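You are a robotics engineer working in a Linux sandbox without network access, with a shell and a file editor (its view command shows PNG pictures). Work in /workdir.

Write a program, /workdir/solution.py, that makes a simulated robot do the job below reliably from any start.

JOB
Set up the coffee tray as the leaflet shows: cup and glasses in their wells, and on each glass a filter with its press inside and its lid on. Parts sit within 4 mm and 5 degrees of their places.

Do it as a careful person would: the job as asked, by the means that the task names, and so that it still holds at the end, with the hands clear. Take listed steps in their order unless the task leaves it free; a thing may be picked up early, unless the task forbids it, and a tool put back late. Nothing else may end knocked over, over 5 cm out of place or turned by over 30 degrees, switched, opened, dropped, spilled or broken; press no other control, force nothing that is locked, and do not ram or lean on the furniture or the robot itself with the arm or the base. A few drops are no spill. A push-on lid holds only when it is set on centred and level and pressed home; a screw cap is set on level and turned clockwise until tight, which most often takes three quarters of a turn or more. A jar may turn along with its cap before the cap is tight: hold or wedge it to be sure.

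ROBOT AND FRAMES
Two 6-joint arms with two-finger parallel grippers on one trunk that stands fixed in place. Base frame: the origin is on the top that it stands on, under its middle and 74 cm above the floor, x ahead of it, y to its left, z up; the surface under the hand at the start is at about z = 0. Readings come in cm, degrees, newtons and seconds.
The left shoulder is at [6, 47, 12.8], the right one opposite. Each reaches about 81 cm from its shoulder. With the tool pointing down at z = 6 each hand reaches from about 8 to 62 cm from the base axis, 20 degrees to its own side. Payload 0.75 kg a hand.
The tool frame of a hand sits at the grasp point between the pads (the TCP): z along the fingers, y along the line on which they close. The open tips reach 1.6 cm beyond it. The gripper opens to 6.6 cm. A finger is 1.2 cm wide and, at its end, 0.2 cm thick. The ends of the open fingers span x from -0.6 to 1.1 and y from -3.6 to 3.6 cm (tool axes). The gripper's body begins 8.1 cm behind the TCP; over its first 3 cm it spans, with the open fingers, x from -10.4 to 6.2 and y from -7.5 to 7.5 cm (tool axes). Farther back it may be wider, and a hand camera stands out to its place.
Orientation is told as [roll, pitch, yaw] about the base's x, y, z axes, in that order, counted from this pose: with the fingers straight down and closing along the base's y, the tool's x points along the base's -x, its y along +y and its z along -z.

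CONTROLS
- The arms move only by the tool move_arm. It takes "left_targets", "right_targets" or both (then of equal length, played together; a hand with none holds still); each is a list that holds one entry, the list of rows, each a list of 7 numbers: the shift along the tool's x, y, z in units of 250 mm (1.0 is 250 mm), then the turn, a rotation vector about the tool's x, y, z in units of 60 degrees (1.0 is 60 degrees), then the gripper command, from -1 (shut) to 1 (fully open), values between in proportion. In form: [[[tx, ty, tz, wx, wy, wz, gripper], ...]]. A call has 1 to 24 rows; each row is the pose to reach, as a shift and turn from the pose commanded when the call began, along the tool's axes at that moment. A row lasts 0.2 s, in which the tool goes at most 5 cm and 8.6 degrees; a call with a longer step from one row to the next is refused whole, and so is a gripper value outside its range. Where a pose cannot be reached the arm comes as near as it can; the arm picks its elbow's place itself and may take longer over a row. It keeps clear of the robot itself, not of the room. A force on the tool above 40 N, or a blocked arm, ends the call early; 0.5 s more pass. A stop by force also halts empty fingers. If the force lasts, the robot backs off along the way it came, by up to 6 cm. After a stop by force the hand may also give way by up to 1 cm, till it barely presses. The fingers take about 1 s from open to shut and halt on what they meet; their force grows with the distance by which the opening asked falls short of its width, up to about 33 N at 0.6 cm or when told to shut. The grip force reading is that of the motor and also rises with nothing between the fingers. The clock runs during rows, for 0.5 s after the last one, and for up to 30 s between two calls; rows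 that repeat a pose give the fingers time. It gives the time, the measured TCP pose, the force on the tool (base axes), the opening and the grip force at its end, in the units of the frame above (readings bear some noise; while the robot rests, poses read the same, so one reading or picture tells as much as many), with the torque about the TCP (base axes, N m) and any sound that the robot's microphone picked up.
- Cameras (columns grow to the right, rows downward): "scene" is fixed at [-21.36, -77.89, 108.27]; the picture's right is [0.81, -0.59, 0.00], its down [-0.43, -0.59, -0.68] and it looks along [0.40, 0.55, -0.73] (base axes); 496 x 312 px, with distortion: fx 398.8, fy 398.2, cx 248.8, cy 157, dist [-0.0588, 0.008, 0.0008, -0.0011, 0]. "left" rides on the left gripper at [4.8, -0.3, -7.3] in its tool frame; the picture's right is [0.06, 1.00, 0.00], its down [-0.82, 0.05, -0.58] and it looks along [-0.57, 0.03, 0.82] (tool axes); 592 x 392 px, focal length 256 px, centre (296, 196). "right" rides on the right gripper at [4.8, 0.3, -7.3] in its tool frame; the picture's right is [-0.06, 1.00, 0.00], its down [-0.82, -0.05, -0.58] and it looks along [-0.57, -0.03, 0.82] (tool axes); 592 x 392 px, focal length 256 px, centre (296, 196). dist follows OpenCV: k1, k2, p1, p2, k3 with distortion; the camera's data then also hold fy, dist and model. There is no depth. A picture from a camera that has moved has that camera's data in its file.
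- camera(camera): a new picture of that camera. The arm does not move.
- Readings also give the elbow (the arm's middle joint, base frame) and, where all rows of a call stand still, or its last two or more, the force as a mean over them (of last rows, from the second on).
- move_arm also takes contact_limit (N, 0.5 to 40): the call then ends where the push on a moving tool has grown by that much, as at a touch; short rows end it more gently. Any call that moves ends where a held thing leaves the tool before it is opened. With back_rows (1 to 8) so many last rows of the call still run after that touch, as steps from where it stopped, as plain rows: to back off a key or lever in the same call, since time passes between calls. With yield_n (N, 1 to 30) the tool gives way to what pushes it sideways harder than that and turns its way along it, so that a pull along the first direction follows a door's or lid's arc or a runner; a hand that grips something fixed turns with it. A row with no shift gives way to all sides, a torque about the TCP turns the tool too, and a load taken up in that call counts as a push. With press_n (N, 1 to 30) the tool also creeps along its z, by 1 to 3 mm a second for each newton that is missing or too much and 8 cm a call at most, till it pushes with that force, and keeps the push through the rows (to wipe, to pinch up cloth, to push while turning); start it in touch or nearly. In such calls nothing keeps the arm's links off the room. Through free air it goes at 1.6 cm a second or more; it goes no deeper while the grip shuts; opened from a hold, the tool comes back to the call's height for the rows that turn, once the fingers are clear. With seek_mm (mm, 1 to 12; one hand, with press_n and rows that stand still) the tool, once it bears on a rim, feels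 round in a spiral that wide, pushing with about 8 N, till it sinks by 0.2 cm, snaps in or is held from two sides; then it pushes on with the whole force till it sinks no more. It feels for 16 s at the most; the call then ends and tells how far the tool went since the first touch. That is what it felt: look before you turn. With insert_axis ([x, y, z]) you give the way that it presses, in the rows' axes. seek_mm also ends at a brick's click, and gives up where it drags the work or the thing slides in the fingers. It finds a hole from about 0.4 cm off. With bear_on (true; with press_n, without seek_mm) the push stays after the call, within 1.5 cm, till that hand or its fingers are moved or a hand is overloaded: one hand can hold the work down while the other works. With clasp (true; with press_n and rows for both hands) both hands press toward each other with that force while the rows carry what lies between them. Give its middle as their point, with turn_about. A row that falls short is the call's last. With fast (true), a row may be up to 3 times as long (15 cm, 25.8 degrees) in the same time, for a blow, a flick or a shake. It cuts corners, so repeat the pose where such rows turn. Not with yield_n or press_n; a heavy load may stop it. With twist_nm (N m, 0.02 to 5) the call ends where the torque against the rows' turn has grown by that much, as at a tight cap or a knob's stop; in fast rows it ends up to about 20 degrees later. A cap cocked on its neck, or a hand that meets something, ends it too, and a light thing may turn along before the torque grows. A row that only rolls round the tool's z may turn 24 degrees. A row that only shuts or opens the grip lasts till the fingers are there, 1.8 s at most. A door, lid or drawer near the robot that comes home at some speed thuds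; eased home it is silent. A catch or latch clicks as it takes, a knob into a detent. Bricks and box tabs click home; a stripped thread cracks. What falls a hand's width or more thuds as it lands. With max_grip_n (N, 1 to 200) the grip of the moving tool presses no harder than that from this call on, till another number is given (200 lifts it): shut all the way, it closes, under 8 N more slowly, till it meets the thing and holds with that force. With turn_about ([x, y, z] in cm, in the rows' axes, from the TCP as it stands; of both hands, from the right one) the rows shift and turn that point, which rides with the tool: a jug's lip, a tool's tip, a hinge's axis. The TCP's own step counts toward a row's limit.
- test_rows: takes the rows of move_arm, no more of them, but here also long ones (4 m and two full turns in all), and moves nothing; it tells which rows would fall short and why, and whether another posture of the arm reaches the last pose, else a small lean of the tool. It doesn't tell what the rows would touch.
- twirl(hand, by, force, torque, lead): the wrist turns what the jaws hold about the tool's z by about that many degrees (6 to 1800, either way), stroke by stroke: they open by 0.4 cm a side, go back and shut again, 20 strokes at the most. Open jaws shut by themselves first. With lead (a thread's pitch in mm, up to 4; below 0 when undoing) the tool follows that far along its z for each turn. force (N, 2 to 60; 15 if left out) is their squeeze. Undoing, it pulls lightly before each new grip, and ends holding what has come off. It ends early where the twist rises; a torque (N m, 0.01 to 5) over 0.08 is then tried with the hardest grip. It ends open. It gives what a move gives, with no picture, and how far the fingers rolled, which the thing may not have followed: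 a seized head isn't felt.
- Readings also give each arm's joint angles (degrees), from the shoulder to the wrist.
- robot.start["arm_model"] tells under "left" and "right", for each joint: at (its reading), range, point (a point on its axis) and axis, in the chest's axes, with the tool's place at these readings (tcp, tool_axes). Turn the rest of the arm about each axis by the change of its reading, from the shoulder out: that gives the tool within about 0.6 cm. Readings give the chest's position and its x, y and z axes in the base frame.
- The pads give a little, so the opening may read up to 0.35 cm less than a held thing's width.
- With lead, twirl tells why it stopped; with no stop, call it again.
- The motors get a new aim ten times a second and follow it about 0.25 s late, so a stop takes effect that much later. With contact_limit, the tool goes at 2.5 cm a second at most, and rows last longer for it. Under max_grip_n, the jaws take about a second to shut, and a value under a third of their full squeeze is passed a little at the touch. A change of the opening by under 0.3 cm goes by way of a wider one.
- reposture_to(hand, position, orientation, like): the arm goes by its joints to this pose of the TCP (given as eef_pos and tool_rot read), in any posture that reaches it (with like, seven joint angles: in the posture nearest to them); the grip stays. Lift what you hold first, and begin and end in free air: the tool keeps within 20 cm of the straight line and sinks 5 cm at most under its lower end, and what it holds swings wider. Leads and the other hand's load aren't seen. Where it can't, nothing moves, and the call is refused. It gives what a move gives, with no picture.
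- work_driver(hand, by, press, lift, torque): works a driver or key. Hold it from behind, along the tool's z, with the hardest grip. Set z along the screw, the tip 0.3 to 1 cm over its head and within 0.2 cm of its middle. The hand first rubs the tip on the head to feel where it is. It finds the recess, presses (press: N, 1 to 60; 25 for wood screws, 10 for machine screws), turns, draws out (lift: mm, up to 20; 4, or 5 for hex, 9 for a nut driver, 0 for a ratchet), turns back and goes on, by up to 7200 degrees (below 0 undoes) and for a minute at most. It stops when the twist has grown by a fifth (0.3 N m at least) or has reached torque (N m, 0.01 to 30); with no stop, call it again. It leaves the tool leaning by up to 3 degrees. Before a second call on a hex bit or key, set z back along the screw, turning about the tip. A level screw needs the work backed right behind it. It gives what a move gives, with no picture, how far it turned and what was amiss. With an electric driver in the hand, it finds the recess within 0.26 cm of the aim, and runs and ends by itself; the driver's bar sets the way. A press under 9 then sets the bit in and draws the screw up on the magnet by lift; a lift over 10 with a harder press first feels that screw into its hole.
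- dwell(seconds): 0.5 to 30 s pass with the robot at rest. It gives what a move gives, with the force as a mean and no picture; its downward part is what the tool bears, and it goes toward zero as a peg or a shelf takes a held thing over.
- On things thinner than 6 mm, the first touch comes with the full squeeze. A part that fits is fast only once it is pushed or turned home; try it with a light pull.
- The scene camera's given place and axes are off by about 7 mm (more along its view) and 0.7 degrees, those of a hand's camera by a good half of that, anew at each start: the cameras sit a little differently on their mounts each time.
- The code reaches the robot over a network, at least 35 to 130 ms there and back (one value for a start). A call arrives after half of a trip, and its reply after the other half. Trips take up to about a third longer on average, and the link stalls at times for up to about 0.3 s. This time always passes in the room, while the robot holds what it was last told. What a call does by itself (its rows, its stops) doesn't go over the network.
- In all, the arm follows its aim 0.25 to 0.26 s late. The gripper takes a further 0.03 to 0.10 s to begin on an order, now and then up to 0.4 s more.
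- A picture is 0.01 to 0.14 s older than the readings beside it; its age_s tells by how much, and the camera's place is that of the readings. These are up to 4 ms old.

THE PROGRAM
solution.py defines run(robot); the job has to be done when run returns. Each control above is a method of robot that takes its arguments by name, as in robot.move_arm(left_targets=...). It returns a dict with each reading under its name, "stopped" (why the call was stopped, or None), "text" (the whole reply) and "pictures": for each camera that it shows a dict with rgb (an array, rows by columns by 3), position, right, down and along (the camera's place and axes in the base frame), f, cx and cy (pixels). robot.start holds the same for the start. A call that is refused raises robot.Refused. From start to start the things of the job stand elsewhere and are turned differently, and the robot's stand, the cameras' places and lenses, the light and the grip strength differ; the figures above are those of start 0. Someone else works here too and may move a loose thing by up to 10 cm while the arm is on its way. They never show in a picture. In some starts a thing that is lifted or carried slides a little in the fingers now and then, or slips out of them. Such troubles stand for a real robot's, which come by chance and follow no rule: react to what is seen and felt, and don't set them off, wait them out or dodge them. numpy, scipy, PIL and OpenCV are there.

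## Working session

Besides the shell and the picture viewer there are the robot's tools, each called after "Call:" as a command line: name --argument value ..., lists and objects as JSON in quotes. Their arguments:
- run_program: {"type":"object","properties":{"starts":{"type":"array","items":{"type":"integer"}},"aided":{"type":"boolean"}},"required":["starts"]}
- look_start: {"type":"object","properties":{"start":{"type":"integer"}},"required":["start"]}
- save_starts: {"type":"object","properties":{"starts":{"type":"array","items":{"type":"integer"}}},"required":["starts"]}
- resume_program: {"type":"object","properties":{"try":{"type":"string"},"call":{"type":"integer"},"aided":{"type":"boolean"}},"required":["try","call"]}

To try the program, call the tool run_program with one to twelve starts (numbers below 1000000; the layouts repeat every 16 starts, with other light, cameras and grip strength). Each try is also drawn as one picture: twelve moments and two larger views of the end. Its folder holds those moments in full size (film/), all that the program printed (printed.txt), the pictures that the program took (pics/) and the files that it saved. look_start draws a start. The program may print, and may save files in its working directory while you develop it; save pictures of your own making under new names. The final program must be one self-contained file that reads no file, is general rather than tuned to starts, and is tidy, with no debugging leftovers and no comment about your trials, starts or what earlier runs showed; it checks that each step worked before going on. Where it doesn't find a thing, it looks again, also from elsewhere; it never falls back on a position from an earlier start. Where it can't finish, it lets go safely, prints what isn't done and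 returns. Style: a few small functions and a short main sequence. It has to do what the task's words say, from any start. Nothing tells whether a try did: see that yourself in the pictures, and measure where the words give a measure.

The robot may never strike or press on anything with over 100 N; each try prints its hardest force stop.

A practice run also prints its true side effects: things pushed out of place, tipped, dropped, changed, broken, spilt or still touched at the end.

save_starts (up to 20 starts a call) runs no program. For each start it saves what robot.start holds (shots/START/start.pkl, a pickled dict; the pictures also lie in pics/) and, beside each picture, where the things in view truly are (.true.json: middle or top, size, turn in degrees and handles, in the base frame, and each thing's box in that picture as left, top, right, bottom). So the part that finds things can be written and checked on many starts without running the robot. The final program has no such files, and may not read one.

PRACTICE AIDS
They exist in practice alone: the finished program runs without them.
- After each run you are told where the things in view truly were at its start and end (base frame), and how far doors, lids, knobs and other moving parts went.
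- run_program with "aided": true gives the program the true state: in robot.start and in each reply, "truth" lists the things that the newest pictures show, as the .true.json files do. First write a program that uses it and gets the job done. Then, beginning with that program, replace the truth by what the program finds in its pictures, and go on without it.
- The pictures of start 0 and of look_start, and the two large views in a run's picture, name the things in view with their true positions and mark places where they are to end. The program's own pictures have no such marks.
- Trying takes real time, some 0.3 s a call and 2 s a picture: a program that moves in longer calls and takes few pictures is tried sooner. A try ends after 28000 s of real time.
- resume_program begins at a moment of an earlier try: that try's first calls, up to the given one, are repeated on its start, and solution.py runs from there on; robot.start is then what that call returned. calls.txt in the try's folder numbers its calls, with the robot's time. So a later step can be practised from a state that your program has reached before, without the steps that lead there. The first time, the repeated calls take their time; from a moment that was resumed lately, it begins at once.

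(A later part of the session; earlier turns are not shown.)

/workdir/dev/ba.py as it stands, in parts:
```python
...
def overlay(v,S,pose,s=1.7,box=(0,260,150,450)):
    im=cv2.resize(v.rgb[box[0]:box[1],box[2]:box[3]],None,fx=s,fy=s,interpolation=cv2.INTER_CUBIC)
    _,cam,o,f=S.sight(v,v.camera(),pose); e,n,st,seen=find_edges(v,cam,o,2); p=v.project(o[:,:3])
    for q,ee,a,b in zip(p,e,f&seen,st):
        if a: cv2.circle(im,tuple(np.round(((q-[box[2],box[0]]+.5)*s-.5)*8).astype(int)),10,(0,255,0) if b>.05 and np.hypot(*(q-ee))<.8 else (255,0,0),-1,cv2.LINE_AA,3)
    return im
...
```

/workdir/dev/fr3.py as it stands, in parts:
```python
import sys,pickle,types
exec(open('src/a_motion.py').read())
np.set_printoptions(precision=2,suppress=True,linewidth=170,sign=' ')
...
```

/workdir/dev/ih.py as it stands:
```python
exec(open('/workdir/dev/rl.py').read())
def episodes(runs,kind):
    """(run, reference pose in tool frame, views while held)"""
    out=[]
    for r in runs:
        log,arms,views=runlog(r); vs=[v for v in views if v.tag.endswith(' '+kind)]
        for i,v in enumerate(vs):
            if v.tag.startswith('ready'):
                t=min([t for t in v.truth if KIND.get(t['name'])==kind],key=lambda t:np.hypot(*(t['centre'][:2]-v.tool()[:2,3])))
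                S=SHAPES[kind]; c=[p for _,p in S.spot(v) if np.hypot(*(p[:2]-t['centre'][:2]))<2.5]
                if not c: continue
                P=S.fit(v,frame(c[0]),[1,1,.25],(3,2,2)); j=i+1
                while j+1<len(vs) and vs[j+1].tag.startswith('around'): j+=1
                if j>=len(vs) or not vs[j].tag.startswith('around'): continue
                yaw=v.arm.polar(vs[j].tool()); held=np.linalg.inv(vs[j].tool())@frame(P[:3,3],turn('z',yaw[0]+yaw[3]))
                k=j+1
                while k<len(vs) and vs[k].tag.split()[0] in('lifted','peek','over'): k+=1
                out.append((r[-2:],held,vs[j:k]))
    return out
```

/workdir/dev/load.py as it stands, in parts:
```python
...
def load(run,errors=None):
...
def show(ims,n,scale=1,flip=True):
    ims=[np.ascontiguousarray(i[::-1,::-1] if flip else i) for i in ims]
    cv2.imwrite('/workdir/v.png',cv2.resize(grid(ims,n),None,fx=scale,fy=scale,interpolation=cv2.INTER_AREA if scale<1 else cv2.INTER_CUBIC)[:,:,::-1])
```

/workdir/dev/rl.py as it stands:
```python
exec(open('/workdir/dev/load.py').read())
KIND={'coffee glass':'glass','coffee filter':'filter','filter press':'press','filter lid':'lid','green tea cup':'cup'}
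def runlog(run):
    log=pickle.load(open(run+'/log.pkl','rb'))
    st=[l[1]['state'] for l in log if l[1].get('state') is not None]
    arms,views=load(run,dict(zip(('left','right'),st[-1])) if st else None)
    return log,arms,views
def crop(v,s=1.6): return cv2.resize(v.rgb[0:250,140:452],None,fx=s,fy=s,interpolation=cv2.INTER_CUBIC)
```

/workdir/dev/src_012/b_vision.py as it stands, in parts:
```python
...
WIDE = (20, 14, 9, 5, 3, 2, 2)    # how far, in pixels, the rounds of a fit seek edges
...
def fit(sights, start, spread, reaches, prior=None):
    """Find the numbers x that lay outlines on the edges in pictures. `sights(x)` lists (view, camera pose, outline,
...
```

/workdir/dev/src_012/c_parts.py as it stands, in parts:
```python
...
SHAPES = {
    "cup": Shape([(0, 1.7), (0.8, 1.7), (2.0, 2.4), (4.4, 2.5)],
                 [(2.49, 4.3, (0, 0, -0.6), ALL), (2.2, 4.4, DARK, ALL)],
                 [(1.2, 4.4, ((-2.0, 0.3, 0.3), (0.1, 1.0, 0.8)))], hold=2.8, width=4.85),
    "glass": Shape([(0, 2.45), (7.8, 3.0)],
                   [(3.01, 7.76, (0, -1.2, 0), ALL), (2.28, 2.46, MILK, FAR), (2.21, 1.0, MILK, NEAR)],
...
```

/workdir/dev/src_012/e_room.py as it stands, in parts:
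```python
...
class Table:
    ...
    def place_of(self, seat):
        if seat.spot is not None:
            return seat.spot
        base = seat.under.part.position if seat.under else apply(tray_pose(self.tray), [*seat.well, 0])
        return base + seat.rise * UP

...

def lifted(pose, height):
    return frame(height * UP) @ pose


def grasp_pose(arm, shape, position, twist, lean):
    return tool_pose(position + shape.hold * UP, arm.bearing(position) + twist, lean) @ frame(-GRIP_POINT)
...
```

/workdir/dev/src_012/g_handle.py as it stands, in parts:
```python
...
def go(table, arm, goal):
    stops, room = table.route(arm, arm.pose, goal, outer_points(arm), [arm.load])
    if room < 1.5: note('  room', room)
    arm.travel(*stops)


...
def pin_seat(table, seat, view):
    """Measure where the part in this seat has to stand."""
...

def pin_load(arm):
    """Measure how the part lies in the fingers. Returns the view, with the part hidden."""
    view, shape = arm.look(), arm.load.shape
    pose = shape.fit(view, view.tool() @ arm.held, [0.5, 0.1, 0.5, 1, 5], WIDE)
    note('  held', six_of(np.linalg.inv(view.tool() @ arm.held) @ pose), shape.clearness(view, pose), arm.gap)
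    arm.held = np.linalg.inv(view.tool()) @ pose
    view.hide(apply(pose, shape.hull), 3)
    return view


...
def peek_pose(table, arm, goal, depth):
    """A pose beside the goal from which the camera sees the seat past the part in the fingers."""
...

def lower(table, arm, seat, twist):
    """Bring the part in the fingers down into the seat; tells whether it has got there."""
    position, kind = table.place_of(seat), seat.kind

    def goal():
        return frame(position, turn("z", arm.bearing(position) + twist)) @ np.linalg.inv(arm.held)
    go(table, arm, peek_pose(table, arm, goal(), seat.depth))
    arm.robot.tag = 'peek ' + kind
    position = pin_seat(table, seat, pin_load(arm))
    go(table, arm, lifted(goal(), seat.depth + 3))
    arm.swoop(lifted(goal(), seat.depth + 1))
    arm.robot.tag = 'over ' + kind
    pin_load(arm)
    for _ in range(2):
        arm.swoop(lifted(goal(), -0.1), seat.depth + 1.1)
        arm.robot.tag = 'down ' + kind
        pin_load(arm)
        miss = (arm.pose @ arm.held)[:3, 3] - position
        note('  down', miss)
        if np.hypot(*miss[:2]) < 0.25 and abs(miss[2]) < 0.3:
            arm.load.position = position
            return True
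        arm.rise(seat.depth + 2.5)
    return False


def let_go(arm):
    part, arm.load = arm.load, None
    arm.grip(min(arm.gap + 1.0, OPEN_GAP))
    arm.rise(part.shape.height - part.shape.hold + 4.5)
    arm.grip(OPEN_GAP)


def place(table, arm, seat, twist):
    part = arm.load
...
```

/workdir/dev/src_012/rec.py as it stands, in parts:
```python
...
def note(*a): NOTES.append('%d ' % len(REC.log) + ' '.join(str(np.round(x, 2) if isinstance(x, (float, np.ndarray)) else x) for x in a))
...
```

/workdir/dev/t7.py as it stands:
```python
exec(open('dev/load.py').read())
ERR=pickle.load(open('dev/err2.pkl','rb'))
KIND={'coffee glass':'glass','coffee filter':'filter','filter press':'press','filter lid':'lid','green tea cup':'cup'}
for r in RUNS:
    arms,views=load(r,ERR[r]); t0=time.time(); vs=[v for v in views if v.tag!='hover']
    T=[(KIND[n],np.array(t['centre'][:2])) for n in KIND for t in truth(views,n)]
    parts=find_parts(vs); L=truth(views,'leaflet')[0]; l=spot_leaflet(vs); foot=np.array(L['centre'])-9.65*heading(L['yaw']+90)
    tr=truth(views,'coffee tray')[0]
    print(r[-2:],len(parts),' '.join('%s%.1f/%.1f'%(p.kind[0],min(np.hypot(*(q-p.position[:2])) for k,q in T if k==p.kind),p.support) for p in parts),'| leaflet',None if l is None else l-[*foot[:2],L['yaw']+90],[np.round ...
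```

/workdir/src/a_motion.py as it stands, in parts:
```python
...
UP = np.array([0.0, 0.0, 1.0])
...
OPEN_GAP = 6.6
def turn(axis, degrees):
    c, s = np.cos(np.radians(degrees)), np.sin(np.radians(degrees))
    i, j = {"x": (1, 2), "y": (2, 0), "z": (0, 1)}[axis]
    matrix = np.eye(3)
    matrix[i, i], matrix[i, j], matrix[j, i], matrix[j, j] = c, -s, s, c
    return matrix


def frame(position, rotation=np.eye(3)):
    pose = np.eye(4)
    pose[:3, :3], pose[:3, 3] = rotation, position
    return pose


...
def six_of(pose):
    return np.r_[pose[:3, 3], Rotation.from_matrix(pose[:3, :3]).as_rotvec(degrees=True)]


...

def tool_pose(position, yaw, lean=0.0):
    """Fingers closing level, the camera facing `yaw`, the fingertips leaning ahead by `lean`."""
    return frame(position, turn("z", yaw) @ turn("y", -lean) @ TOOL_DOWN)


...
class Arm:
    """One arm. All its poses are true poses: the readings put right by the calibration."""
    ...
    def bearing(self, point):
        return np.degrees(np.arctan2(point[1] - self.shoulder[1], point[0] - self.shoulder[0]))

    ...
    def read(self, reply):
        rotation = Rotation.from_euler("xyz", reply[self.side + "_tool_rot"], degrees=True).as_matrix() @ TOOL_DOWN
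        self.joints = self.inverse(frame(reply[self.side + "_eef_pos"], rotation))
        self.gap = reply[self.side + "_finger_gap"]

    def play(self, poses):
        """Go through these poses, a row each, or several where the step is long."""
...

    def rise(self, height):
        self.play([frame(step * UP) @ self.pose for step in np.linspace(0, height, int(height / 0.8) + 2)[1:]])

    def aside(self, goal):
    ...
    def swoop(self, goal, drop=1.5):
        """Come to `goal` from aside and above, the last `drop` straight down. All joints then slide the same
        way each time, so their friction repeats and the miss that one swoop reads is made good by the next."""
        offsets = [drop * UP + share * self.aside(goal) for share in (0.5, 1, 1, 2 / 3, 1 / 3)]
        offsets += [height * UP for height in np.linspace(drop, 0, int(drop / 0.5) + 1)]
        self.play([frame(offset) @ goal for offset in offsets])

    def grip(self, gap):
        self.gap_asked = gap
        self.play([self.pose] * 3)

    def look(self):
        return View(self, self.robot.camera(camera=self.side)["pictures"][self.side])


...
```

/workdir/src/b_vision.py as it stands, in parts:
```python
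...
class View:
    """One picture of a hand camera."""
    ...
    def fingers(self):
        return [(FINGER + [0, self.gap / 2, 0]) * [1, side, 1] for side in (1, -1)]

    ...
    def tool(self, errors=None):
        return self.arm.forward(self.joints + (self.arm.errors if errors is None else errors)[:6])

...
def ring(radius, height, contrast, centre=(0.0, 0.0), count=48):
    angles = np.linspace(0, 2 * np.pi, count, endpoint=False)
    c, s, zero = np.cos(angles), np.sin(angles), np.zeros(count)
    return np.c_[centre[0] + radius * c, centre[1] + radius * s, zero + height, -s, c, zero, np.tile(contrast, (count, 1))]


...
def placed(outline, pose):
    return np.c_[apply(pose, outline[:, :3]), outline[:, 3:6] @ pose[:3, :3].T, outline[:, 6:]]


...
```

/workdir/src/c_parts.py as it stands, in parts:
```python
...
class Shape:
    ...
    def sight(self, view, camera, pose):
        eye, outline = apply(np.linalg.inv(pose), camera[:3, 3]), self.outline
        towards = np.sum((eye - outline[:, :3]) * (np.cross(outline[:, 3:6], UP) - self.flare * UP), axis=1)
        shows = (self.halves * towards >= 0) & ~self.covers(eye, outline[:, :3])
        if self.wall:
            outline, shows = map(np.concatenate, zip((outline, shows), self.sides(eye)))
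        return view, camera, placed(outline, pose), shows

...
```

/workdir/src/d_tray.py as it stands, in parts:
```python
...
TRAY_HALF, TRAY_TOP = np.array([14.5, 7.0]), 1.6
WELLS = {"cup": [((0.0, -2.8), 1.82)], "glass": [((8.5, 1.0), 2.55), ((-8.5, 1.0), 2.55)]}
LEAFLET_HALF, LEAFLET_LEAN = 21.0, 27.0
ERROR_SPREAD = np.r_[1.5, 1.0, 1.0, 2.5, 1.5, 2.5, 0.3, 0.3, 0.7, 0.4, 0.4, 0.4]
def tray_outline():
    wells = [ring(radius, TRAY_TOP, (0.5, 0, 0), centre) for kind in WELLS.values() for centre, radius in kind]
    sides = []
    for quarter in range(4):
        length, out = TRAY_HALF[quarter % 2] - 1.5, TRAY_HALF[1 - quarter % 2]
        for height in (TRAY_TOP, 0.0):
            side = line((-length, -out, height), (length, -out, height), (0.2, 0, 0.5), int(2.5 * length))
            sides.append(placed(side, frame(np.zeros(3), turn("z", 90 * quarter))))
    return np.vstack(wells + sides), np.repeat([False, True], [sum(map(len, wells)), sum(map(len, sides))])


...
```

```bash
cd /workdir && cat > dev/t24.py <<'E'
exec(open('/workdir/dev/rl.py').read())
log=pickle.load(open('runs/012_start0/log.pkl','rb')); d=[]
for i,(a,b) in enumerate(zip(log,log[1:])):
    if a[0]=='move_arm' and b[0]=='camera' and 60<i<130:
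        s=b[1]['camera']
        arm=Arm(types.SimpleNamespace(start=log[0][2]),s); arm.read(a[2]); print(b[1]['tag'],(View(arm,b[2]['pictures'][s]).tool()-arm.pose)[:3,3],a[2]['time'],b[2]['taken'],b[2]['pictures'][s].get('age_s'))
print({k:v for k,v in b[2]['pictures'][s].items() if k!='rgb'} if b[0]=='camera' else [{k:v for k,v in list(l[2]['pictures'].values())[0].items() if k!='rgb'} for l in log if l[0]=='camera'][0]); print([l[2] for l in log if l[0]=='move_arm'][70]['text'])
E
python3 dev/t24.py | head -40
```

```text
survey [ 0.07  0.01  0.03] 86.1  0.114
hover cup [ 0.01  0.01 -0.03] 108.6  0.133
ready cup [ 0.03 -0.03 -0.  ] 111.1  0.115
around cup [ 0.04  0.01 -0.04] 114.0  0.105
lifted cup [ 0.02  0.03 -0.03] 117.7  0.13
peek cup [ 0.09 -0.02 -0.  ] 120.1  0.118
over cup [ 0.03 -0.01 -0.01] 124.1  0.11
down cup [ 0.04  0.02 -0.03] 126.6  0.122
down cup [ 0.04  0.02 -0.04] 130.6  0.108
peek cup [ 0.06  0.    0.  ] 133.9  0.125
over cup [ 0.03  0.02 -0.02] 137.9  0.13
down cup [ 0.05  0.02 -0.02] 140.4  0.119
after cup [ 0.04  0.04 -0.02] 145.3  0.123
hover glass [ 0.01 -0.01  0.01] 148.1  0.102
ready glass [ 0.01  0.01 -0.01] 150.6  0.114
around glass [-0.02 -0.   -0.07] 153.9  0.105
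lifted glass [ 0.02  0.03  0.01] 157.5  0.122
peek glass [ 0.05  0.   -0.03] 159.4  0.11
over glass [ 0.02 -0.    0.  ] 163.5  0.102
down glass [ 0.02  0.01  0.  ] 165.9  0.124
after glass [ 0.02  0.01  0.01] 170.9  0.115
hover glass [ 0.02 -0.03 -0.  ] 178.6  0.109
ready glass [ 0.01 -0.04  0.  ] 181.1  0.121
again [-0.01 -0.04 -0.05] 187.8  0.119
again [-0.02 -0.02 -0.02] 189.9  0.127
again [ 0.03  0.03 -0.05] 191.9  0.104
{'position': array([ 23.46,  46.73,  36.3 ]), 'right': array([-0.06,  1.  ,  0.01]), 'down': array([ 0.91,  0.05,  0.41]), 'along': array([ 0.41,  0.03, -0.91]), 'f': 255.7, 'cx': 296.0, 'cy': 196.0, 'age_s': 0.114}
time: 181.1
left_eef_pos: [31.34, 38.64, 10.12]
left_tool_rot: [0.8, 1.8, -16.7]
left_force: [1.2, -0.2, 2.9]
left_moment: [0.1, 0.17, -0.05]
left_finger_gap: 6.6
left_grasp_force: 0.0
left_joint angles: [18.8, -10.4, 0.0, 126.7, -0.9, 65.6, 2.4]
left_elbow: [6.41, 46.9, 43.38]
right_eef_pos: [30.3, -45.65, 29.28]
right_tool_rot: [5.7, -1.8, -1.5]
right_force: [2.5, 0.9, 1.6]
right_moment: [-0.08, -0.13, -0.01]
```

```bash
cd /workdir && time python3 dev/t7.py | cut -c1-110
```

```text
t0 9 f0.7/6.5 f0.8/4.9 g0.9/3.3 l1.1/2.9 c0.6/2.6 g0.8/1.8 p0.8/1.8 l0.9/1.5 p1.4/1.4 | leaflet [ 0.38 -1.02 -
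t1 9 f0.2/4.7 p0.0/3.7 g0.2/3.0 l0.2/2.8 f0.1/2.5 g0.2/2.5 c0.2/2.5 p0.1/1.8 l0.1/1.4 | leaflet [ 0.21 -0.04 -
t2 9 f0.8/6.1 p0.3/5.2 g0.7/3.9 f0.4/3.5 l0.3/2.9 g0.3/2.7 c0.9/2.5 p0.8/1.6 l0.6/1.4 | leaflet [-0.16 -0.29 -
t3 9 f0.2/4.4 g0.3/3.4 f0.1/2.3 l0.2/2.1 g0.2/2.0 p0.4/1.7 p0.2/1.2 l0.2/0.9 c0.2/0.7 | leaflet [-0.17  0.31 -
t4 9 g0.5/2.3 l0.5/2.3 f0.8/2.3 c0.5/2.2 f0.7/2.1 p0.7/1.8 p0.7/1.7 l0.6/1.3 g1.0/1.2 | leaflet [ 0.15 -1.    
t5 9 l0.1/3.7 p0.1/3.6 f0.1/3.3 c0.1/2.8 l0.4/2.8 g0.2/2.7 g0.1/2.7 f0.2/1.9 p0.2/1.3 | leaflet [ 0.23 -0.13  
t6 9 p0.2/6.3 f0.5/4.4 f0.2/3.3 g0.3/3.1 g0.4/2.9 l0.2/2.8 l0.4/2.5 p0.5/1.3 c0.1/0.9 | leaflet [-0.05  0.33  
t7 9 p0.3/5.6 g0.5/5.1 c0.4/4.3 g0.4/3.2 f0.4/3.0 f0.6/2.8 l0.2/2.3 l0.5/2.2 p0.4/1.1 | leaflet [-0.49  0.04  
t8 9 f0.2/3.2 f1.3/3.0 p0.6/2.7 l1.4/2.3 g0.7/2.0 l0.1/1.9 c1.0/1.8 p1.3/1.4 g0.9/1.2 | leaflet [ 0.84  0.36  
t9 9 p0.4/5.2 p0.2/5.1 c0.3/3.4 l0.3/3.2 f0.4/2.4 f0.2/2.3 g0.2/2.2 l0.5/1.9 g0.7/0.9 | leaflet [ 0.45  0.5   
10 9 f0.6/4.5 p0.5/3.7 l0.5/3.2 f0.3/3.0 c0.4/2.7 g0.3/2.0 l0.4/1.9 g0.8/1.7 p0.6/0.6 | leaflet [ 0.51  0.44 -
11 9 f0.9/4.0 f0.4/3.4 g0.5/2.4 l0.7/2.3 g0.9/2.2 l0.5/2.0 p0.7/1.1 c0.4/0.7 p0.7/0.5 | leaflet [-0.26  0.46  
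12 9 f0.3/4.8 l0.4/4.3 p0.4/3.6 f0.2/3.0 c0.2/2.6 g0.4/2.0 l0.3/1.7 g0.3/1.3 p0.4/1.0 | leaflet [ 0.11  0.66  
13 9 f0.6/7.1 l0.9/3.4 f0.8/2.3 g0.7/2.0 p0.7/1.7 g1.0/1.4 p0.9/1.3 c0.6/1.1 l0.6/0.9 | leaflet [ 0.83  0.73  
15 9 p0.6/5.0 f0.3/4.6 c0.3/3.5 f0.3/2.5 g0.7/2.4 l0.2/2.3 l0.4/2.1 p0.6/2.1 g0.6/0.4 | leaflet [ 0.05 -0.47  
real	3m34.123s
user	3m33.444s
sys	0m0.655s
```

```bash
cd /workdir && python3 - <<'E'
p='src/a_motion.py'; s=open(p).read()
s=s.replace('''    def rise(self, height):
        self.play([frame(step * UP) @ self.pose for step in np.linspace(0, height, int(height / 0.8) + 2)[1:]])
''','''    def rise(self, height, pace=0.8):
        self.play([lifted(self.pose, step) for step in np.linspace(0, height, int(abs(height) / pace) + 2)[1:]])
''')
s=s.replace('''        return View(self, self.robot.camera(camera=self.side)["pictures"][self.side])
''','''        view = View(self, self.robot.camera(camera=self.side)["pictures"][self.side])
        self.joints = view.joints
        return view
''')
s=s.replace('''def tool_pose(''','''def lifted(pose, height):
    return frame(height * UP) @ pose


def tool_pose(''')
open(p,'w').write(s)
p='src/e_room.py'; s=open(p).read()
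s=s.replace('''def lifted(pose, height):
    return frame(height * UP) @ pose


''','')
open(p,'w').write(s)
p='src/g_handle.py'; s=open(p).read()
s=s.replace('''def pin_load(arm):''','''def refine_seat(seat, position, view):
    """The seat's place, put right by what shows of its brim round the part in the fingers."""
    camera, brim = view.camera(), ring(WELLS[seat.kind][0][1], TRAY_TOP, WELL) if seat.well else None

    def sights(x):
        base = frame(x - seat.rise * UP)
        return [(view, camera, placed(brim, base), np.ones(len(brim), bool)) if seat.well else seat.under.part.shape.sight(view, camera, base)]
    x, good, seen = fit(sights, position, [0.2, 0.2, 0.1], (6, 3, 2, 2))
    note('  refine', x - position, good, seen)
    return x if good >= 8 else position


def pin_load(arm):''')
a=s.index('def lower('); b=s.index('def let_go')
s=s[:a]+'''def lower(table, arm, seat, twist):
    """Bring the part in the fingers down into the seat; tells whether it has got there."""
    position, kind = table.place_of(seat), seat.kind

    def goal(height):
        return frame(position + height * UP, turn("z", arm.bearing(position) + twist)) @ np.linalg.inv(arm.held)

    def miss():
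        return (arm.pose @ arm.held)[:3, 3] - position
    go(table, arm, peek_pose(table, arm, goal(0), seat.depth))
    arm.robot.tag = 'peek ' + kind
    position = expected = pin_seat(table, seat, pin_load(arm))
    go(table, arm, goal(seat.depth + 3))
    for attempt in range(8):
        arm.swoop(goal(seat.depth + (0.5 if attempt else 1.2)))
        arm.robot.tag = 'over ' + kind
        view = pin_load(arm)
        position = refine_seat(seat, expected, view) if seat.spot is None else expected
        note('  over', attempt, miss() - seat.depth * UP)
        if attempt and np.hypot(*miss()[:2]) < 0.03 + 0.008 * attempt:
            break
    before = arm.pose
    arm.rise(-miss()[2] - 0.1, pace=0.3)
    arm.robot.tag = 'down ' + kind
    pin_load(arm)
    note('  down', miss(), (arm.pose - before)[:3, 3])
    if np.hypot(*miss()[:2]) < 0.3 and abs(miss()[2]) < 0.3:
        arm.load.position = position
        return True
    arm.rise(seat.depth + 2.5)
    return False


'''+s[b:]
s=s.replace("arm.grip(min(arm.gap + 1.0, OPEN_GAP))\n    arm.rise(part","arm.grip(min(arm.gap + 1.5, OPEN_GAP))\n    arm.rise(part")
open(p,'w').write(s)
p='src/d_tray.py'; s=open(p).read()
s=s.replace("ring(radius, TRAY_TOP, (0.5, 0, 0), centre)","ring(radius, TRAY_TOP, WELL, centre)").replace("LEAFLET_HALF, LEAFLET_LEAN = 21.0, 27.0","WELL = (0.5, 0, 0)\nLEAFLET_HALF, LEAFLET_LEAN = 21.0, 27.0")
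open(p,'w').write(s)
E
sh build.sh && python3 -c "import solution"
```

```text
(no output)
```

Call:
run_program --starts '[1,2,3,4,5,6]' --aided true

```text
start 1: the program ran to its end; ended at 467 s after 318 calls; force stops 0; side effects: none; picture: runs/013_start1/film.png
truly, at the start (base frame, cm): coffee tray middle [30.9, -0.6, 0.8], turned -86.0 degrees; coffee glass middle [36.0, 23.1, 3.9], turned 163.0 degrees; coffee filter middle [14.4, 16.3, 2.9], turned -168.0 degrees; filter press middle [44.7, 25.1, 1.9], turned -176.0 degrees; filter lid middle [39.3, 39.1, 1.7], turned 112.0 degrees; coffee glass middle [46.7, -35.6, 3.9], turned 155.0 degrees; coffee filter middle [42.0, -24.2, 2.9], turned -92.0 degrees; filter press middle [45.6, 0.8, 1.9], turned 83.0 degrees; filter lid middle [22.2, -35.6, 1.7], turned -84.0 degrees; green tea cup middle [19.0, -23.7, 2.2], turned -166.0 degrees; leaflet middle [63.4, 5.2, 13.3], turned -95.0 degrees
truly, at the end (base frame, cm): coffee tray middle [30.9, -0.6, 0.8], turned -86.0 degrees; coffee glass middle [31.3, 7.9, 4.7], turned 140.0 degrees; coffee filter middle [31.2, 8.0, 10.8], turned -150.0 degrees; filter lid middle [31.1, 8.0, 14.7], turned 70.0 degrees; coffee glass middle [32.4, -9.1, 4.7], turned -165.0 degrees; coffee filter middle [32.3, -9.1, 10.8], turned -69.0 degrees; filter lid middle [32.2, -9.1, 14.7], turned -64.0 degrees; green tea cup middle [28.1, -0.9, 3.0], turned -161.0 degrees

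start 2: the program ran to its end; ended at 493 s after 347 calls; force stops 0; side effects: none; picture: runs/013_start2/film.png
truly, at the start (base frame, cm): coffee tray middle [37.8, -6.1, 0.8], turned 162.0 degrees; coffee glass middle [46.2, 14.3, 3.9], turned 91.0 degrees; coffee filter middle [14.1, 3.9, 2.9], turned -8.0 degrees; filter press middle [37.2, 11.3, 1.9], turned -14.0 degrees; filter lid middle [42.5, 38.0, 1.7], turned 98.0 degrees; coffee glass middle [44.5, -26.3, 3.9], turned -174.0 degrees; coffee filter middle [30.3, -23.1, 2.9], turned -91.0 degrees; filter press middle [48.9, -38.5, 1.9], turned 144.0 degrees; filter lid middle [60.0, -26.4, 1.7], turned 167.0 degrees; green tea cup middle [24.4, -35.1, 2.2], turned 15.0 degrees; leaflet middle [67.8, 3.8, 13.3], turned -87.0 degrees
truly, at the end (base frame, cm): coffee tray middle [37.8, -6.1, 0.8], turned 162.0 degrees; coffee glass middle [29.4, -4.4, 4.7], turned 64.0 degrees; coffee filter middle [29.3, -4.3, 10.8], turned -28.0 degrees; filter lid middle [29.4, -4.2, 14.7], turned 43.0 degrees; coffee glass middle [45.7, -9.6, 4.7], turned -159.0 degrees; coffee filter middle [45.7, -9.7, 10.8], turned -93.0 degrees; filter lid middle [45.7, -9.7, 14.7], turned -171.0 degrees; green tea cup middle [38.8, -3.4, 3.0], turned 34.0 degrees

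start 3: the program ran to its end; ended at 856 s after 620 calls; force stops 0; side effects: none; picture: runs/013_start3/film.png
truly, at the start (base frame, cm): coffee tray middle [27.5, 7.3, 0.8], turned 9.0 degrees; coffee glass middle [37.3, 25.9, 3.9], turned -86.0 degrees; coffee filter middle [24.9, 24.7, 2.9], turned -124.0 degrees; filter press middle [52.5, 32.6, 1.9], turned 80.0 degrees; filter lid middle [11.7, 27.3, 1.7], turned -23.0 degrees; coffee glass middle [51.2, -29.2, 3.9], turned -146.0 degrees; coffee filter middle [26.7, -20.0, 2.9], turned 125.0 degrees; filter press middle [25.0, -32.4, 1.9], turned -91.0 degrees; filter lid middle [35.4, -32.6, 1.7], turned -6.0 degrees; green tea cup middle [4.8, -13.1, 2.2], turned -180.0 degrees; leaflet middle [59.7, 2.7, 13.3], turned -81.0 degrees
truly, at the end (base frame, cm): coffee tray middle [27.5, 7.3, 0.8], turned 9.0 degrees; coffee glass middle [35.7, 9.6, 4.7], turned -104.0 degrees; coffee filter middle [35.8, 24.0, 2.9], turned -114.0 degrees; filter press middle [52.5, 32.6, 1.9], turned 80.0 degrees; filter lid middle [11.7, 27.3, 1.7], turned -23.0 degrees; coffee glass middle [19.1, 6.9, 4.7], turned -92.0 degrees; coffee filter middle [26.7, -20.0, 2.9], turned 125.0 degrees; filter press middle [25.0, -32.4, 1.9], turned -91.0 degrees; filter lid middle [35.4, -32.6, 1.7], turned -6.0 degrees; green tea cup middle [27.9, 4.3, 3.0], turned 155.0 degrees
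cup the cup did not go into its place
filter the glass is not where it was
filter the glass is not where it was
filter the glass is not where it was
filter the glass is not where it was
filter the glass is not where it was

start 4: the program ran to its end; ended at 875 s after 606 calls; force stops 0; side effects: none; picture: runs/013_start4/film.png
truly, at the start (base frame, cm): coffee tray middle [42.3, -4.8, 0.8], turned -86.0 degrees; coffee glass middle [37.0, 16.9, 3.9], turned -101.0 degrees; coffee filter middle [49.9, 37.8, 2.9], turned -128.0 degrees; filter press middle [45.4, 22.6, 1.9], turned 71.0 degrees; filter lid middle [29.6, 33.1, 1.7], turned 23.0 degrees; coffee glass middle [56.6, -31.4, 3.9], turned 15.0 degrees; coffee filter middle [37.6, -34.9, 2.9], turned 45.0 degrees; filter press middle [24.2, -18.1, 1.9], turned 157.0 degrees; filter lid middle [14.1, -34.5, 1.7], turned -92.0 degrees; green tea cup middle [28.2, 5.7, 2.2], turned 84.0 degrees; leaflet middle [67.5, 4.5, 13.3], turned -90.0 degrees
truly, at the end (base frame, cm): coffee tray middle [42.3, -4.8, 0.8], turned -86.0 degrees; coffee glass middle [42.8, 3.8, 4.7], turned -106.0 degrees; coffee filter middle [35.6, 16.5, 2.9], turned -162.0 degrees; filter press middle [45.4, 22.6, 1.9], turned 71.0 degrees; filter lid middle [29.6, 33.1, 1.7], turned 23.0 degrees; coffee glass middle [43.9, -13.1, 4.7], turned 41.0 degrees; coffee filter middle [43.9, -13.2, 10.8], turned 66.0 degrees; filter press middle [24.2, -18.1, 1.9], turned 157.0 degrees; green tea cup middle [39.4, -5.0, 3.0], turned 67.0 degrees
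cup the fingers did not get round the cup
cup the fingers did not get round the cup
filter the glass is not where it was
filter the glass is not where it was
filter the glass is not where it was
filter the glass is not where it was
filter the glass is not where it was

start 5: the program ran to its end; ended at 595 s after 402 calls; force stops 0; side effects: none; picture: runs/013_start5/film.png
truly, at the start (base frame, cm): coffee tray middle [41.2, 1.9, 0.8], turned -91.0 degrees; coffee glass middle [45.3, 24.0, 3.9], turned -45.0 degrees; coffee filter middle [22.2, 21.5, 2.9], turned 100.0 degrees; filter press middle [38.0, 40.9, 1.9], turned -17.0 degrees; filter lid middle [18.7, 34.6, 1.7], turned 51.0 degrees; coffee glass middle [17.3, -30.0, 3.9], turned 119.0 degrees; coffee filter middle [16.5, -14.9, 2.9], turned 152.0 degrees; filter press middle [53.3, 13.9, 1.9], turned -13.0 degrees; filter lid middle [44.6, -24.9, 1.7], turned 57.0 degrees; green tea cup middle [18.8, -4.2, 2.2], turned -70.0 degrees; leaflet middle [68.9, 7.8, 13.3], turned -86.0 degrees
truly, at the end (base frame, cm): coffee tray middle [41.2, 1.9, 0.8], turned -91.0 degrees; coffee glass middle [42.4, 10.4, 4.7], turned -59.0 degrees; coffee filter middle [42.4, 10.4, 10.8], turned 113.0 degrees; filter lid middle [42.5, 10.4, 14.7], turned 53.0 degrees; coffee glass middle [42.0, -6.6, 4.7], turned 111.0 degrees; coffee filter middle [42.0, -6.6, 10.8], turned 128.0 degrees; filter lid middle [42.0, -6.6, 14.7], turned 74.0 degrees; green tea cup middle [38.3, 2.0, 3.0], turned -47.0 degrees
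press the filter is not where it was

start 6: the program ran to its end; ended at 578 s after 407 calls; force stops 0; side effects: none; picture: runs/013_start6/film.png
truly, at the start (base frame, cm): coffee tray middle [34.9, 3.0, 0.8], turned -91.0 degrees; coffee glass middle [13.1, 11.3, 3.9], turned -171.0 degrees; coffee filter middle [44.7, 26.0, 2.9], turned -94.0 degrees; filter press middle [11.6, 21.5, 1.9], turned -129.0 degrees; filter lid middle [27.0, 39.3, 1.7], turned -26.0 degrees; coffee glass middle [41.5, -38.6, 3.9], turned -123.0 degrees; coffee filter middle [34.5, -21.7, 2.9], turned -28.0 degrees; filter press middle [47.2, 1.9, 1.9], turned -2.0 degrees; filter lid middle [21.7, -30.7, 1.7], turned -97.0 degrees; green tea cup middle [20.5, -17.8, 2.2], turned 92.0 degrees; leaflet middle [61.7, -2.5, 13.3], turned -91.0 degrees
truly, at the end (base frame, cm): coffee tray middle [34.9, 3.0, 0.8], turned -91.0 degrees; coffee glass middle [36.1, 11.5, 4.7], turned -144.0 degrees; coffee filter middle [43.3, 20.5, 3.3], turned -100.0 degrees; filter press middle [11.6, 21.5, 1.9], turned -129.0 degrees; coffee glass middle [35.8, -5.4, 4.7], turned -81.0 degrees; coffee filter middle [35.8, -5.4, 10.8], turned -15.0 degrees; filter press middle [47.2, 1.9, 1.9], turned -2.0 degrees; filter lid middle [21.7, -30.7, 1.7], turned -97.0 degrees; green tea cup middle [32.1, 3.1, 3.0], turned 118.0 degrees
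cup the cup is not where it was
filter the filter slipped out of the fingers
filter the filter is not where it was
filter the filter is not where it was
filter the filter is not where it was
filter the filter is not where it was
```

```bash
cd /workdir && python3 dev/ev.py 013 | cut -c1-150; grep -E "over|down|refine" runs/013_start1/notes.txt | head -90
```

```text
013_start1 9 c1.0 g1.3 g0.5 f2.1 f1.2 p3.5 p1.2 l3.0 l2.1 | 
013_start2 12 c9.7(dz3.0 t2) c1.4 g0.3 g1.5 f1.6 f17.7(dz4.9 t1) f1.3 p2.5 p1.7 l2.2 l1.3 l14.2(dz3.9 t1) | 
013_start3 4 c11.6(dz3.8 t0) c2.4 g0.4 g1.6 | 132 SETBACK the cup did not go into its place; 303 SETBACK the glass is not where it was; 378 SETBACK th
013_start4 4 c1.1 g1.1 g1.1 f0.1 | 79 SETBACK the fingers did not get round the cup; 134 SETBACK the fingers did not get round the cup; 313 SETBACK th
013_start5 9 c1.1 g0.5 g0.6 f0.5 f0.6 p1.5 p0.6 l0.5 l1.5 | 216 SETBACK the filter is not where it was
013_start6 4 c0.5 g1.3 g0.6 f1.3 | 69 SETBACK the cup is not where it was; 233 SETBACK the filter slipped out of the fingers; 276 SETBACK the filter i
79   refine [0.04 0.   0.  ] 12 14
79   over 0 [0.19 0.42 1.63]
81   refine [0. 0. 0.] 0 0
81   over 1 [-0.06  0.03  0.46]
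83   refine [0. 0. 0.] 0 0
83   over 2 [-0.04 -0.03  0.63]
85   refine [0. 0. 0.] 0 0
85   over 3 [-0.11  0.11  0.5 ]
87   refine [0. 0. 0.] 0 0
87   over 4 [ 0.05 -0.    0.51]
89   down [ 0.04 -0.05 -0.03] [-0.01 -0.04 -1.33]
107   refine [0.02 0.01 0.  ] 9 12
107   over 0 [ 0.02 -0.06  1.28]
109   refine [0. 0. 0.] 12 13
109   over 1 [0.03 0.03 0.5 ]
111   refine [-0.03  0.02  0.  ] 12 12
111   over 2 [-0.02  0.08  0.49]
113   refine [-0.01 -0.01  0.  ] 11 13
113   over 3 [0.03 0.03 0.53]
115   down [-0.    0.01 -0.01] [-0.05 -0.04 -1.34]
134   refine [0.05 0.03 0.  ] 13 15
134   over 0 [ 0.03 -0.    1.54]
136   refine [0. 0. 0.] 0 0
136   over 1 [0.02 0.15 0.47]
138   refine [0.05 0.05 0.  ] 14 14
138   over 2 [ 0.05 -0.08  0.46]
140   refine [0.03 0.   0.  ] 7 10
140   over 3 [0.07 0.02 0.56]
142   refine [-0.   0.1 -0. ] 6 10
142   over 4 [-0.06  0.05  0.47]
144   refine [-0.02  0.03 -0.  ] 10 10
144   over 5 [-0.07 -0.08  0.53]
146   refine [-0.04  0.04 -0.  ] 9 10
146   over 6 [0.07 0.02 0.51]
148   down [ 0.08 -0.02  0.08] [ 0.02 -0.06 -1.22]
168   refine [0. 0. 0.] 0 0
168   over 0 [0.12 0.12 1.18]
170   refine [0. 0. 0.] 0 0
170   over 1 [0.03 0.03 0.56]
172   down [ 0.04  0.04 -0.02] [ 0.    0.01 -1.28]
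191   refine [0. 0. 0.] 0 0
191   over 0 [0.17 0.04 1.2 ]
193   refine [0. 0. 0.] 0 0
193   over 1 [-0.19  0.08  0.5 ]
195   refine [0. 0. 0.] 0 0
195   over 2 [ 0.11 -0.17  0.63]
197   refine [0. 0. 0.] 0 0
197   over 3 [-0.02  0.03  0.38]
199   down [-0.09  0.09 -0.04] [-0.07  0.06 -1.12]
220   refine [0.04 0.03 0.01] 43 49
220   over 0 [0.09 0.11 2.2 ]
222   refine [0.02 0.03 0.01] 48 50
222   over 1 [ 0.07 -0.01  0.48]
224   refine [0.02 0.05 0.  ] 48 50
224   over 2 [-0.07  0.03  0.5 ]
226   refine [0.01 0.05 0.01] 43 49
226   over 3 [0.1  0.09 0.49]
228   refine [ 0.02  0.04 -0.  ] 44 48
228   over 4 [-0.   -0.12  0.55]
230   refine [ 0.04  0.04 -0.  ] 45 50
230   over 5 [-0.09  0.03  0.52]
232   refine [ 0.    0.03 -0.01] 48 51
232   over 6 [ 0.11 -0.02  0.41]
234   refine [0.   0.05 0.01] 45 49
234   over 7 [-0.12 -0.03  0.59]
236   down [-0.1  -0.02 -0.03] [ 0.05  0.07 -3.86]
255   refine [-0.1  -0.04  0.02] 39 62
255   over 0 [0.18 0.09 1.2 ]
257   refine [-0.12 -0.05  0.03] 42 63
257   over 1 [ 0.05 -0.01  0.49]
259   refine [-0.11 -0.05  0.04] 50 62
259   over 2 [ 0.01 -0.    0.44]
261   down [0.02 0.01 0.13] [ 0.01 -0.02 -3.57]
281   refine [-0.01  0.03  0.02] 35 35
281   over 0 [0.23 0.14 1.37]
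283   refine [-0.02  0.02  0.01] 34 34
283   over 1 [-0.02  0.    0.58]
285   down [-0.01 -0.   -0.08] [-0.   -0.01 -1.35]
304   refine [-0.09 -0.02  0.01] 30 35
304   over 0 [ 0.12 -0.02  1.48]
306   refine [-0.06 -0.04  0.01] 32 34
306   over 1 [-0.02 -0.05  0.48]
308   refine [-0.07 -0.04  0.02] 32 34
308   over 2 [-0.1  -0.    0.61]
310   refine [-0.08 -0.05  0.01] 33 34
310   over 3 [-0.03 -0.03  0.44]
312   down [ 0.01 -0.05 -0.08] [ 0.03 -0.02 -1.22]
```

```bash
cd /workdir && sed -n 1,200p runs/013_start3/notes.txt | grep -v refine | awk '$1<135' | cut -c1-90 | head -70; echo; grep -B3 SETBACK runs/013_start3/notes.txt | sed -n 5,14p | cut -c1-100; echo; head -14 runs/013_start4/notes.txt | cut -c1-100; grep -B4 SETBACK runs/013_start5/notes.txt | cut -c1-100;  grep -B3 -A1 slipped runs/013_start6/notes.txt | cut -c1-250
```

```text
65 cup right 8 0 0 2.37 None
70   pin cup [-0.02  0.03  0.02] 0.81
72   pin cup [-0.04 -0.01 -0.  ] 0.72
72   miss [-0.07 -0.06 -0.05]
75   held [ 0.19 -0.02 -0.04 -0.01 -1.87 -0.  ] 0.63 4.74
78   held [ 0.1   0.02 -0.03  0.04 -0.84 -0.  ] 0.7 4.74
78   tray [-0.01 -0.14  0.28  0.02] 70 85
81   held [ 0.08  0.01 -0.01  0.08 -0.8   0.  ] 0.69 4.74
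81   over 0 [0.08 0.14 1.68]
83   held [ 0.    0.    0.   -0.01 -0.02 -0.  ] 0.69 4.74
83   over 1 [-0.09  0.03  0.41]
85   held [ 0.03 -0.01 -0.01 -0.03 -0.26  0.  ] 0.7 4.74
85   over 2 [0.06 0.08 0.61]
87   held [-0.01 -0.    0.01 -0.03  0.1  -0.  ] 0.69 4.74
87   over 3 [-0.11 -0.    0.44]
89   held [-0.01  0.01  0.    0.04  0.07 -0.  ] 0.69 4.74
89   over 4 [ 0.14 -0.14  0.51]
91   held [ 0.   -0.01  0.   -0.05 -0.02 -0.  ] 0.69 4.74
91   over 5 [0.05 0.14 0.52]
93   held [ 0.02 -0.   -0.01 -0.01 -0.21 -0.  ] 0.7 4.74
93   over 6 [-0.09  0.01  0.45]
95   held [ 0.   -0.   -0.   -0.05 -0.    0.  ] 0.7 4.74
95   over 7 [-0.03 -0.08  0.53]
97   held [-0.35  0.    0.02 -0.04  6.64 -0.  ] 0.65 4.74
97   down [-0.02  0.01  0.38] [ 0.11  0.33 -0.96]
100   held [-0.06 -0.01  0.02  0.01  0.33  0.  ] 0.68 4.74
100   tray [-0.04 -0.02 -0.14 -0.02] 67 76
103   held [-0.02  0.   -0.03  0.02  0.45  0.  ] 0.68 4.74
103   over 0 [0.11 0.23 2.94]
105   held [ 0.07  0.    0.01 -0.05 -0.7  -0.  ] 0.66 4.74
105   over 1 [0.09 0.1  0.44]
107   held [ 0.   -0.    0.    0.01 -0.03 -0.  ] 0.67 4.74
107   over 2 [-0.01  0.04  0.56]
109   held [-0.25  0.    0.02  0.01  4.56  0.  ] 0.62 4.74
109   down [0.05 0.14 0.45] [ 0.14  0.27 -0.93]
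112   held [ 0.11  0.01  0.02  0.15 -2.98 -0.  ] 0.64 4.74
112   tray [0.05 0.04 0.1  0.02] 67 82
115   held [ 0.05 -0.01 -0.01 -0.11 -0.5  -0.  ] 0.65 4.74
115   over 0 [0.1  0.23 1.64]
117   held [ 0.04  0.    0.   -0.   -0.45 -0.  ] 0.66 4.74
117   over 1 [0.   0.09 0.42]
119   held [ 0.01  0.   -0.   -0.02 -0.    0.  ] 0.66 4.74
119   over 2 [0.02 0.05 0.55]
121   held [ 0.    0.   -0.   -0.02 -0.   -0.  ] 0.66 4.74
121   over 3 [0.09 0.02 0.45]
123   held [ 0.01 -0.   -0.   -0.04 -0.04  0.  ] 0.67 4.74
123   over 4 [-0.09 -0.05  0.52]
125   held [-0. -0.  0. -0. -0. -0.] 0.66 4.74
125   over 5 [-0.09  0.    0.47]
127   held [ 0.01 -0.   -0.01 -0.02 -0.1   0.  ] 0.67 4.74
127   over 6 [ 0.18 -0.01  0.52]
129   held [-0.01  0.    0.01 -0.01  0.07  0.  ] 0.66 4.74
129   over 7 [-0.06 -0.09  0.28]
131   held [-0.15  0.    0.01  0.07  2.63  0.  ] 0.65 4.74
131   down [-0.08 -0.05  0.51] [ 0.03  0.15 -0.58]
132 SETBACK the cup did not go into its place
134   held [ 0.02  0.    0.01 -0.02 -0.19  0.  ] 0.61 4.74

--
301   held [-0.05 -0.02  0.03 -0.14 -0.55 -0.  ] 0.93 5.06
303   held [-0.03 -0.02  0.01 -0.29  0.17  0.  ] 0.79 5.06
303   pin glass [ 0.03  0.   -0.02] 0.0
303 SETBACK the glass is not where it was
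--
376   held [ 0.01 -0.01  0.04 -0.22 -0.34  0.  ] 0.97 5.06
378   held [-0.02 -0.01 -0.   -0.15  0.12 -0.  ] 0.78 5.06
378   pin glass [-0.1   0.04  0.06] 0.0
378 SETBACK the glass is not where it was

65 cup right 0 0 0 1.72 None
70   pin cup [-0.06 -0.12  0.04] 0.75
72   pin cup [ 0.01 -0.02  0.06] 0.67
72   miss [-0.18 -0.08 -0.6 ]
75   pin cup [-0.02 -0.   -0.03] 0.67
75   miss [-0.32  0.12 -0.53]
78   pin cup [ 0.01  0.01 -0.  ] 0.67
78   miss [-0.25  0.06 -0.81]
79 SETBACK the fingers did not get round the cup
120 again [ 42.33  -5.33 272.99] [('filter', [50.1, 37.2], 2.3), ('glass', [37.2, 16.5], 1.8), ('pre
120 cup right 0 0 0 1.92 None
125   pin cup [-0.03 -0.02  0.  ] 0.74
127   pin cup [ 0.01 -0.01  0.01] 0.68
127   miss [-0.1   0.03 -0.69]
214   held [-0.08  0.02  0.03  0.13  0.81 -0.  ] 0.89 1.04
214   room 1.27
216   held [-0.23  0.    0.09 -0.03 -1.29 -0.  ] 0.78 1.04
216   pin filter [ 0.01 -0.16 -0.11] 0.0
216 SETBACK the filter is not where it was
229   pin filter [ 0.01 -0.01 -0.05] 0.97
229   miss [-0.04 -0.03 -0.03]
232   held [ 0.02  0.01  0.11 -0.05 -0.    0.  ] 0.97 5.09
233 SETBACK the filter slipped out of the fingers
274 again [ 34.89   3.24 269.3 ] [('lid', [22.1, -30.8], 2.7), ('lid', [26.8, 39.7], 2.5), ('press', [47.2, 2.2], 0.9), ('press', [11.4, 21.7], 0.7), ('filter', [43.2, 20.9], 0.5)]
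```

```bash
cd /workdir && cat > dev/t22.py <<'E'
exec(open('/workdir/dev/ba.py').read())
kind=sys.argv[1]; S=SHAPES[kind]; ims=[]
runs=sorted(sum([glob.glob('/workdir/runs/%s_*'%p) for p in sys.argv[2:]],[]))
for r,held,vs in episodes(runs,kind):
    out=''
    for v in vs[:5]:
        P=S.fit(v,v.tool()@held,[.5,.1,.5,1,5],WIDE); d=np.linalg.inv(v.tool()@held)@P; x=six_of(d)
        t=min([t for t in v.truth if KIND.get(t['name'])==kind],key=lambda t:np.hypot(*(t['centre'][:2]-v.tool()[:2,3])))
        out+=' |%s %5.2f %5.2f %5.2f %4.1f (%.0f/%d)'%(v.tag[:2],x[0],x[1],x[2],x[4],np.degrees(np.arccos(P[2,2])),t['tilt'])
    print(r,out); ims.append(overlay(v,S,P,1.25))
show(ims[:12],4)
E
python3 dev/t22.py cup 012 013
```

```text
t0  |ar  0.06 -0.00 -0.05 -0.6 (1/0) |li  0.15  0.04  0.10 -1.0 (1/2) |pe  0.06  0.05  0.17 -0.1 (1/0) |ov  0.11  0.05  0.16 -0.8 (1/2)
t1  |ar  0.03 -0.02 -0.01 -0.7 (1/0) |li  0.11 -0.10 -0.03 -1.3 (1/2) |pe  0.14 -0.08 -0.04 -1.7 (1/1) |ov  0.14 -0.08 -0.02 -1.8 (1/1)
t2  |ar -0.01 -0.01 -0.03 -0.2 (0/0) |li -0.09  0.05  0.05  0.9 (2/2) |pe  0.09 -0.01  0.04 -1.4 (1/3) |ov  0.07  0.04 -0.05 -0.8 (0/1)
t3  |ar  0.14  0.02 -0.04 -1.8 (2/0) |li  0.11 -0.10  0.08 -1.3 (0/1) |pe  0.26 -0.10  0.01 -2.5 (1/1) |ov  0.32 -0.09  0.02 -3.1 (1/2)
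t4  |ar  0.08 -0.01 -0.10 -1.3 (1/0) |li  0.22 -0.02  0.25 -1.7 (1/0) |pe  0.18 -0.06  0.41 -2.0 (1/3) |ov  0.10 -0.06  0.46 -1.2 (1/1)
t5  |ar  0.04 -0.03 -0.00 -0.7 (1/0) |li  0.10 -0.01  0.08 -0.9 (2/2) |pe  0.10  0.00  0.08 -0.9 (1/1) |ov  0.08  0.01  0.14 -0.9 (0/1)
t6  |ar  0.06 -0.01  0.00 -0.9 (1/0) |li  0.03  0.06  0.01 -0.6 (1/2) |pe  0.07  0.04  0.04 -1.0 (2/1) |ov  0.10  0.05  0.04 -1.5 (1/1)
t8  |ar  0.07 -0.01 -0.05 -0.7 (1/0) |li  0.01  0.07 -0.00 -0.3 (1/2) |pe -0.03  0.07  0.02 -0.1 (0/1) |ov  0.07  0.06 -0.03 -1.1 (0/1)
t1  |ar  0.08 -0.01 -0.05 -0.7 (1/0) |li  0.14 -0.04 -0.50 -1.5 (0/1) |pe  0.15 -0.03 -0.50 -1.6 (1/0) |ov  0.16 -0.03 -0.48 -1.8 (1/1) |ov  0.14 -0.03 -0.47 -1.6 (1/2)
t2  |ar  0.04  0.01 -0.04 -0.5 (1/0) |li  0.09  0.02  0.09 -0.8 (0/1) |pe -0.02 -0.01  0.11  0.2 (2/2) |ov  0.09  0.00  0.03 -0.8 (1/0) |ov  0.10 -0.00  0.03 -0.8 (0/1)
t3  |ar  0.15  0.04 -0.06 -1.8 (2/0) |li  0.17 -0.03 -0.04 -1.9 (1/1) |pe  0.25 -0.01 -0.05 -2.5 (1/2) |ov  0.32 -0.00 -0.06 -3.2 (1/2) |ov  0.32 -0.00 -0.05 -3.2 (0/4)
t3  |ar  0.21  0.04  0.01 -2.4 (2/0) |li  0.28  0.08  0.11 -2.7 (1/2) |pe  0.30  0.08  0.08 -2.8 (2/1) |ov  0.17  0.03  0.19 -1.7 (1/3) |ov  0.24  0.04  0.15 -2.4 (1/3)
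t4  |ar  0.11  0.01 -0.05 -1.4 (1/0)
t4  |ar  0.16  0.01 -0.09 -1.6 (2/0)
t4  |ar  0.09  0.01 -0.07 -1.3 (1/0) |li  0.27 -0.07  0.20 -2.0 (0/2) |pe  0.35 -0.02  0.14 -2.3 (1/2) |ov  0.42 -0.03  0.15 -3.1 (2/1) |ov  0.23 -0.07  0.27 -2.1 (0/2)
t5  |ar  0.05  0.02  0.03 -0.8 (1/0) |li  0.02  0.03  0.06 -0.8 (2/2) |pe -0.01  0.01  0.05 -0.4 (2/1) |ov -0.01 -0.00  0.06 -0.5 (0/1) |ov -0.02 -0.00  0.06 -0.4 (1/1)
t6  |ar  0.13  0.02 -0.03 -1.2 (1/0) |li  0.08 -0.03  0.04 -0.9 (0/1) |pe -0.03 -0.02  0.13 -0.1 (2/2) |ov -0.05 -0.05  0.19 -0.2 (2/2) |ov -0.00 -0.03  0.14 -0.5 (1/0)
```

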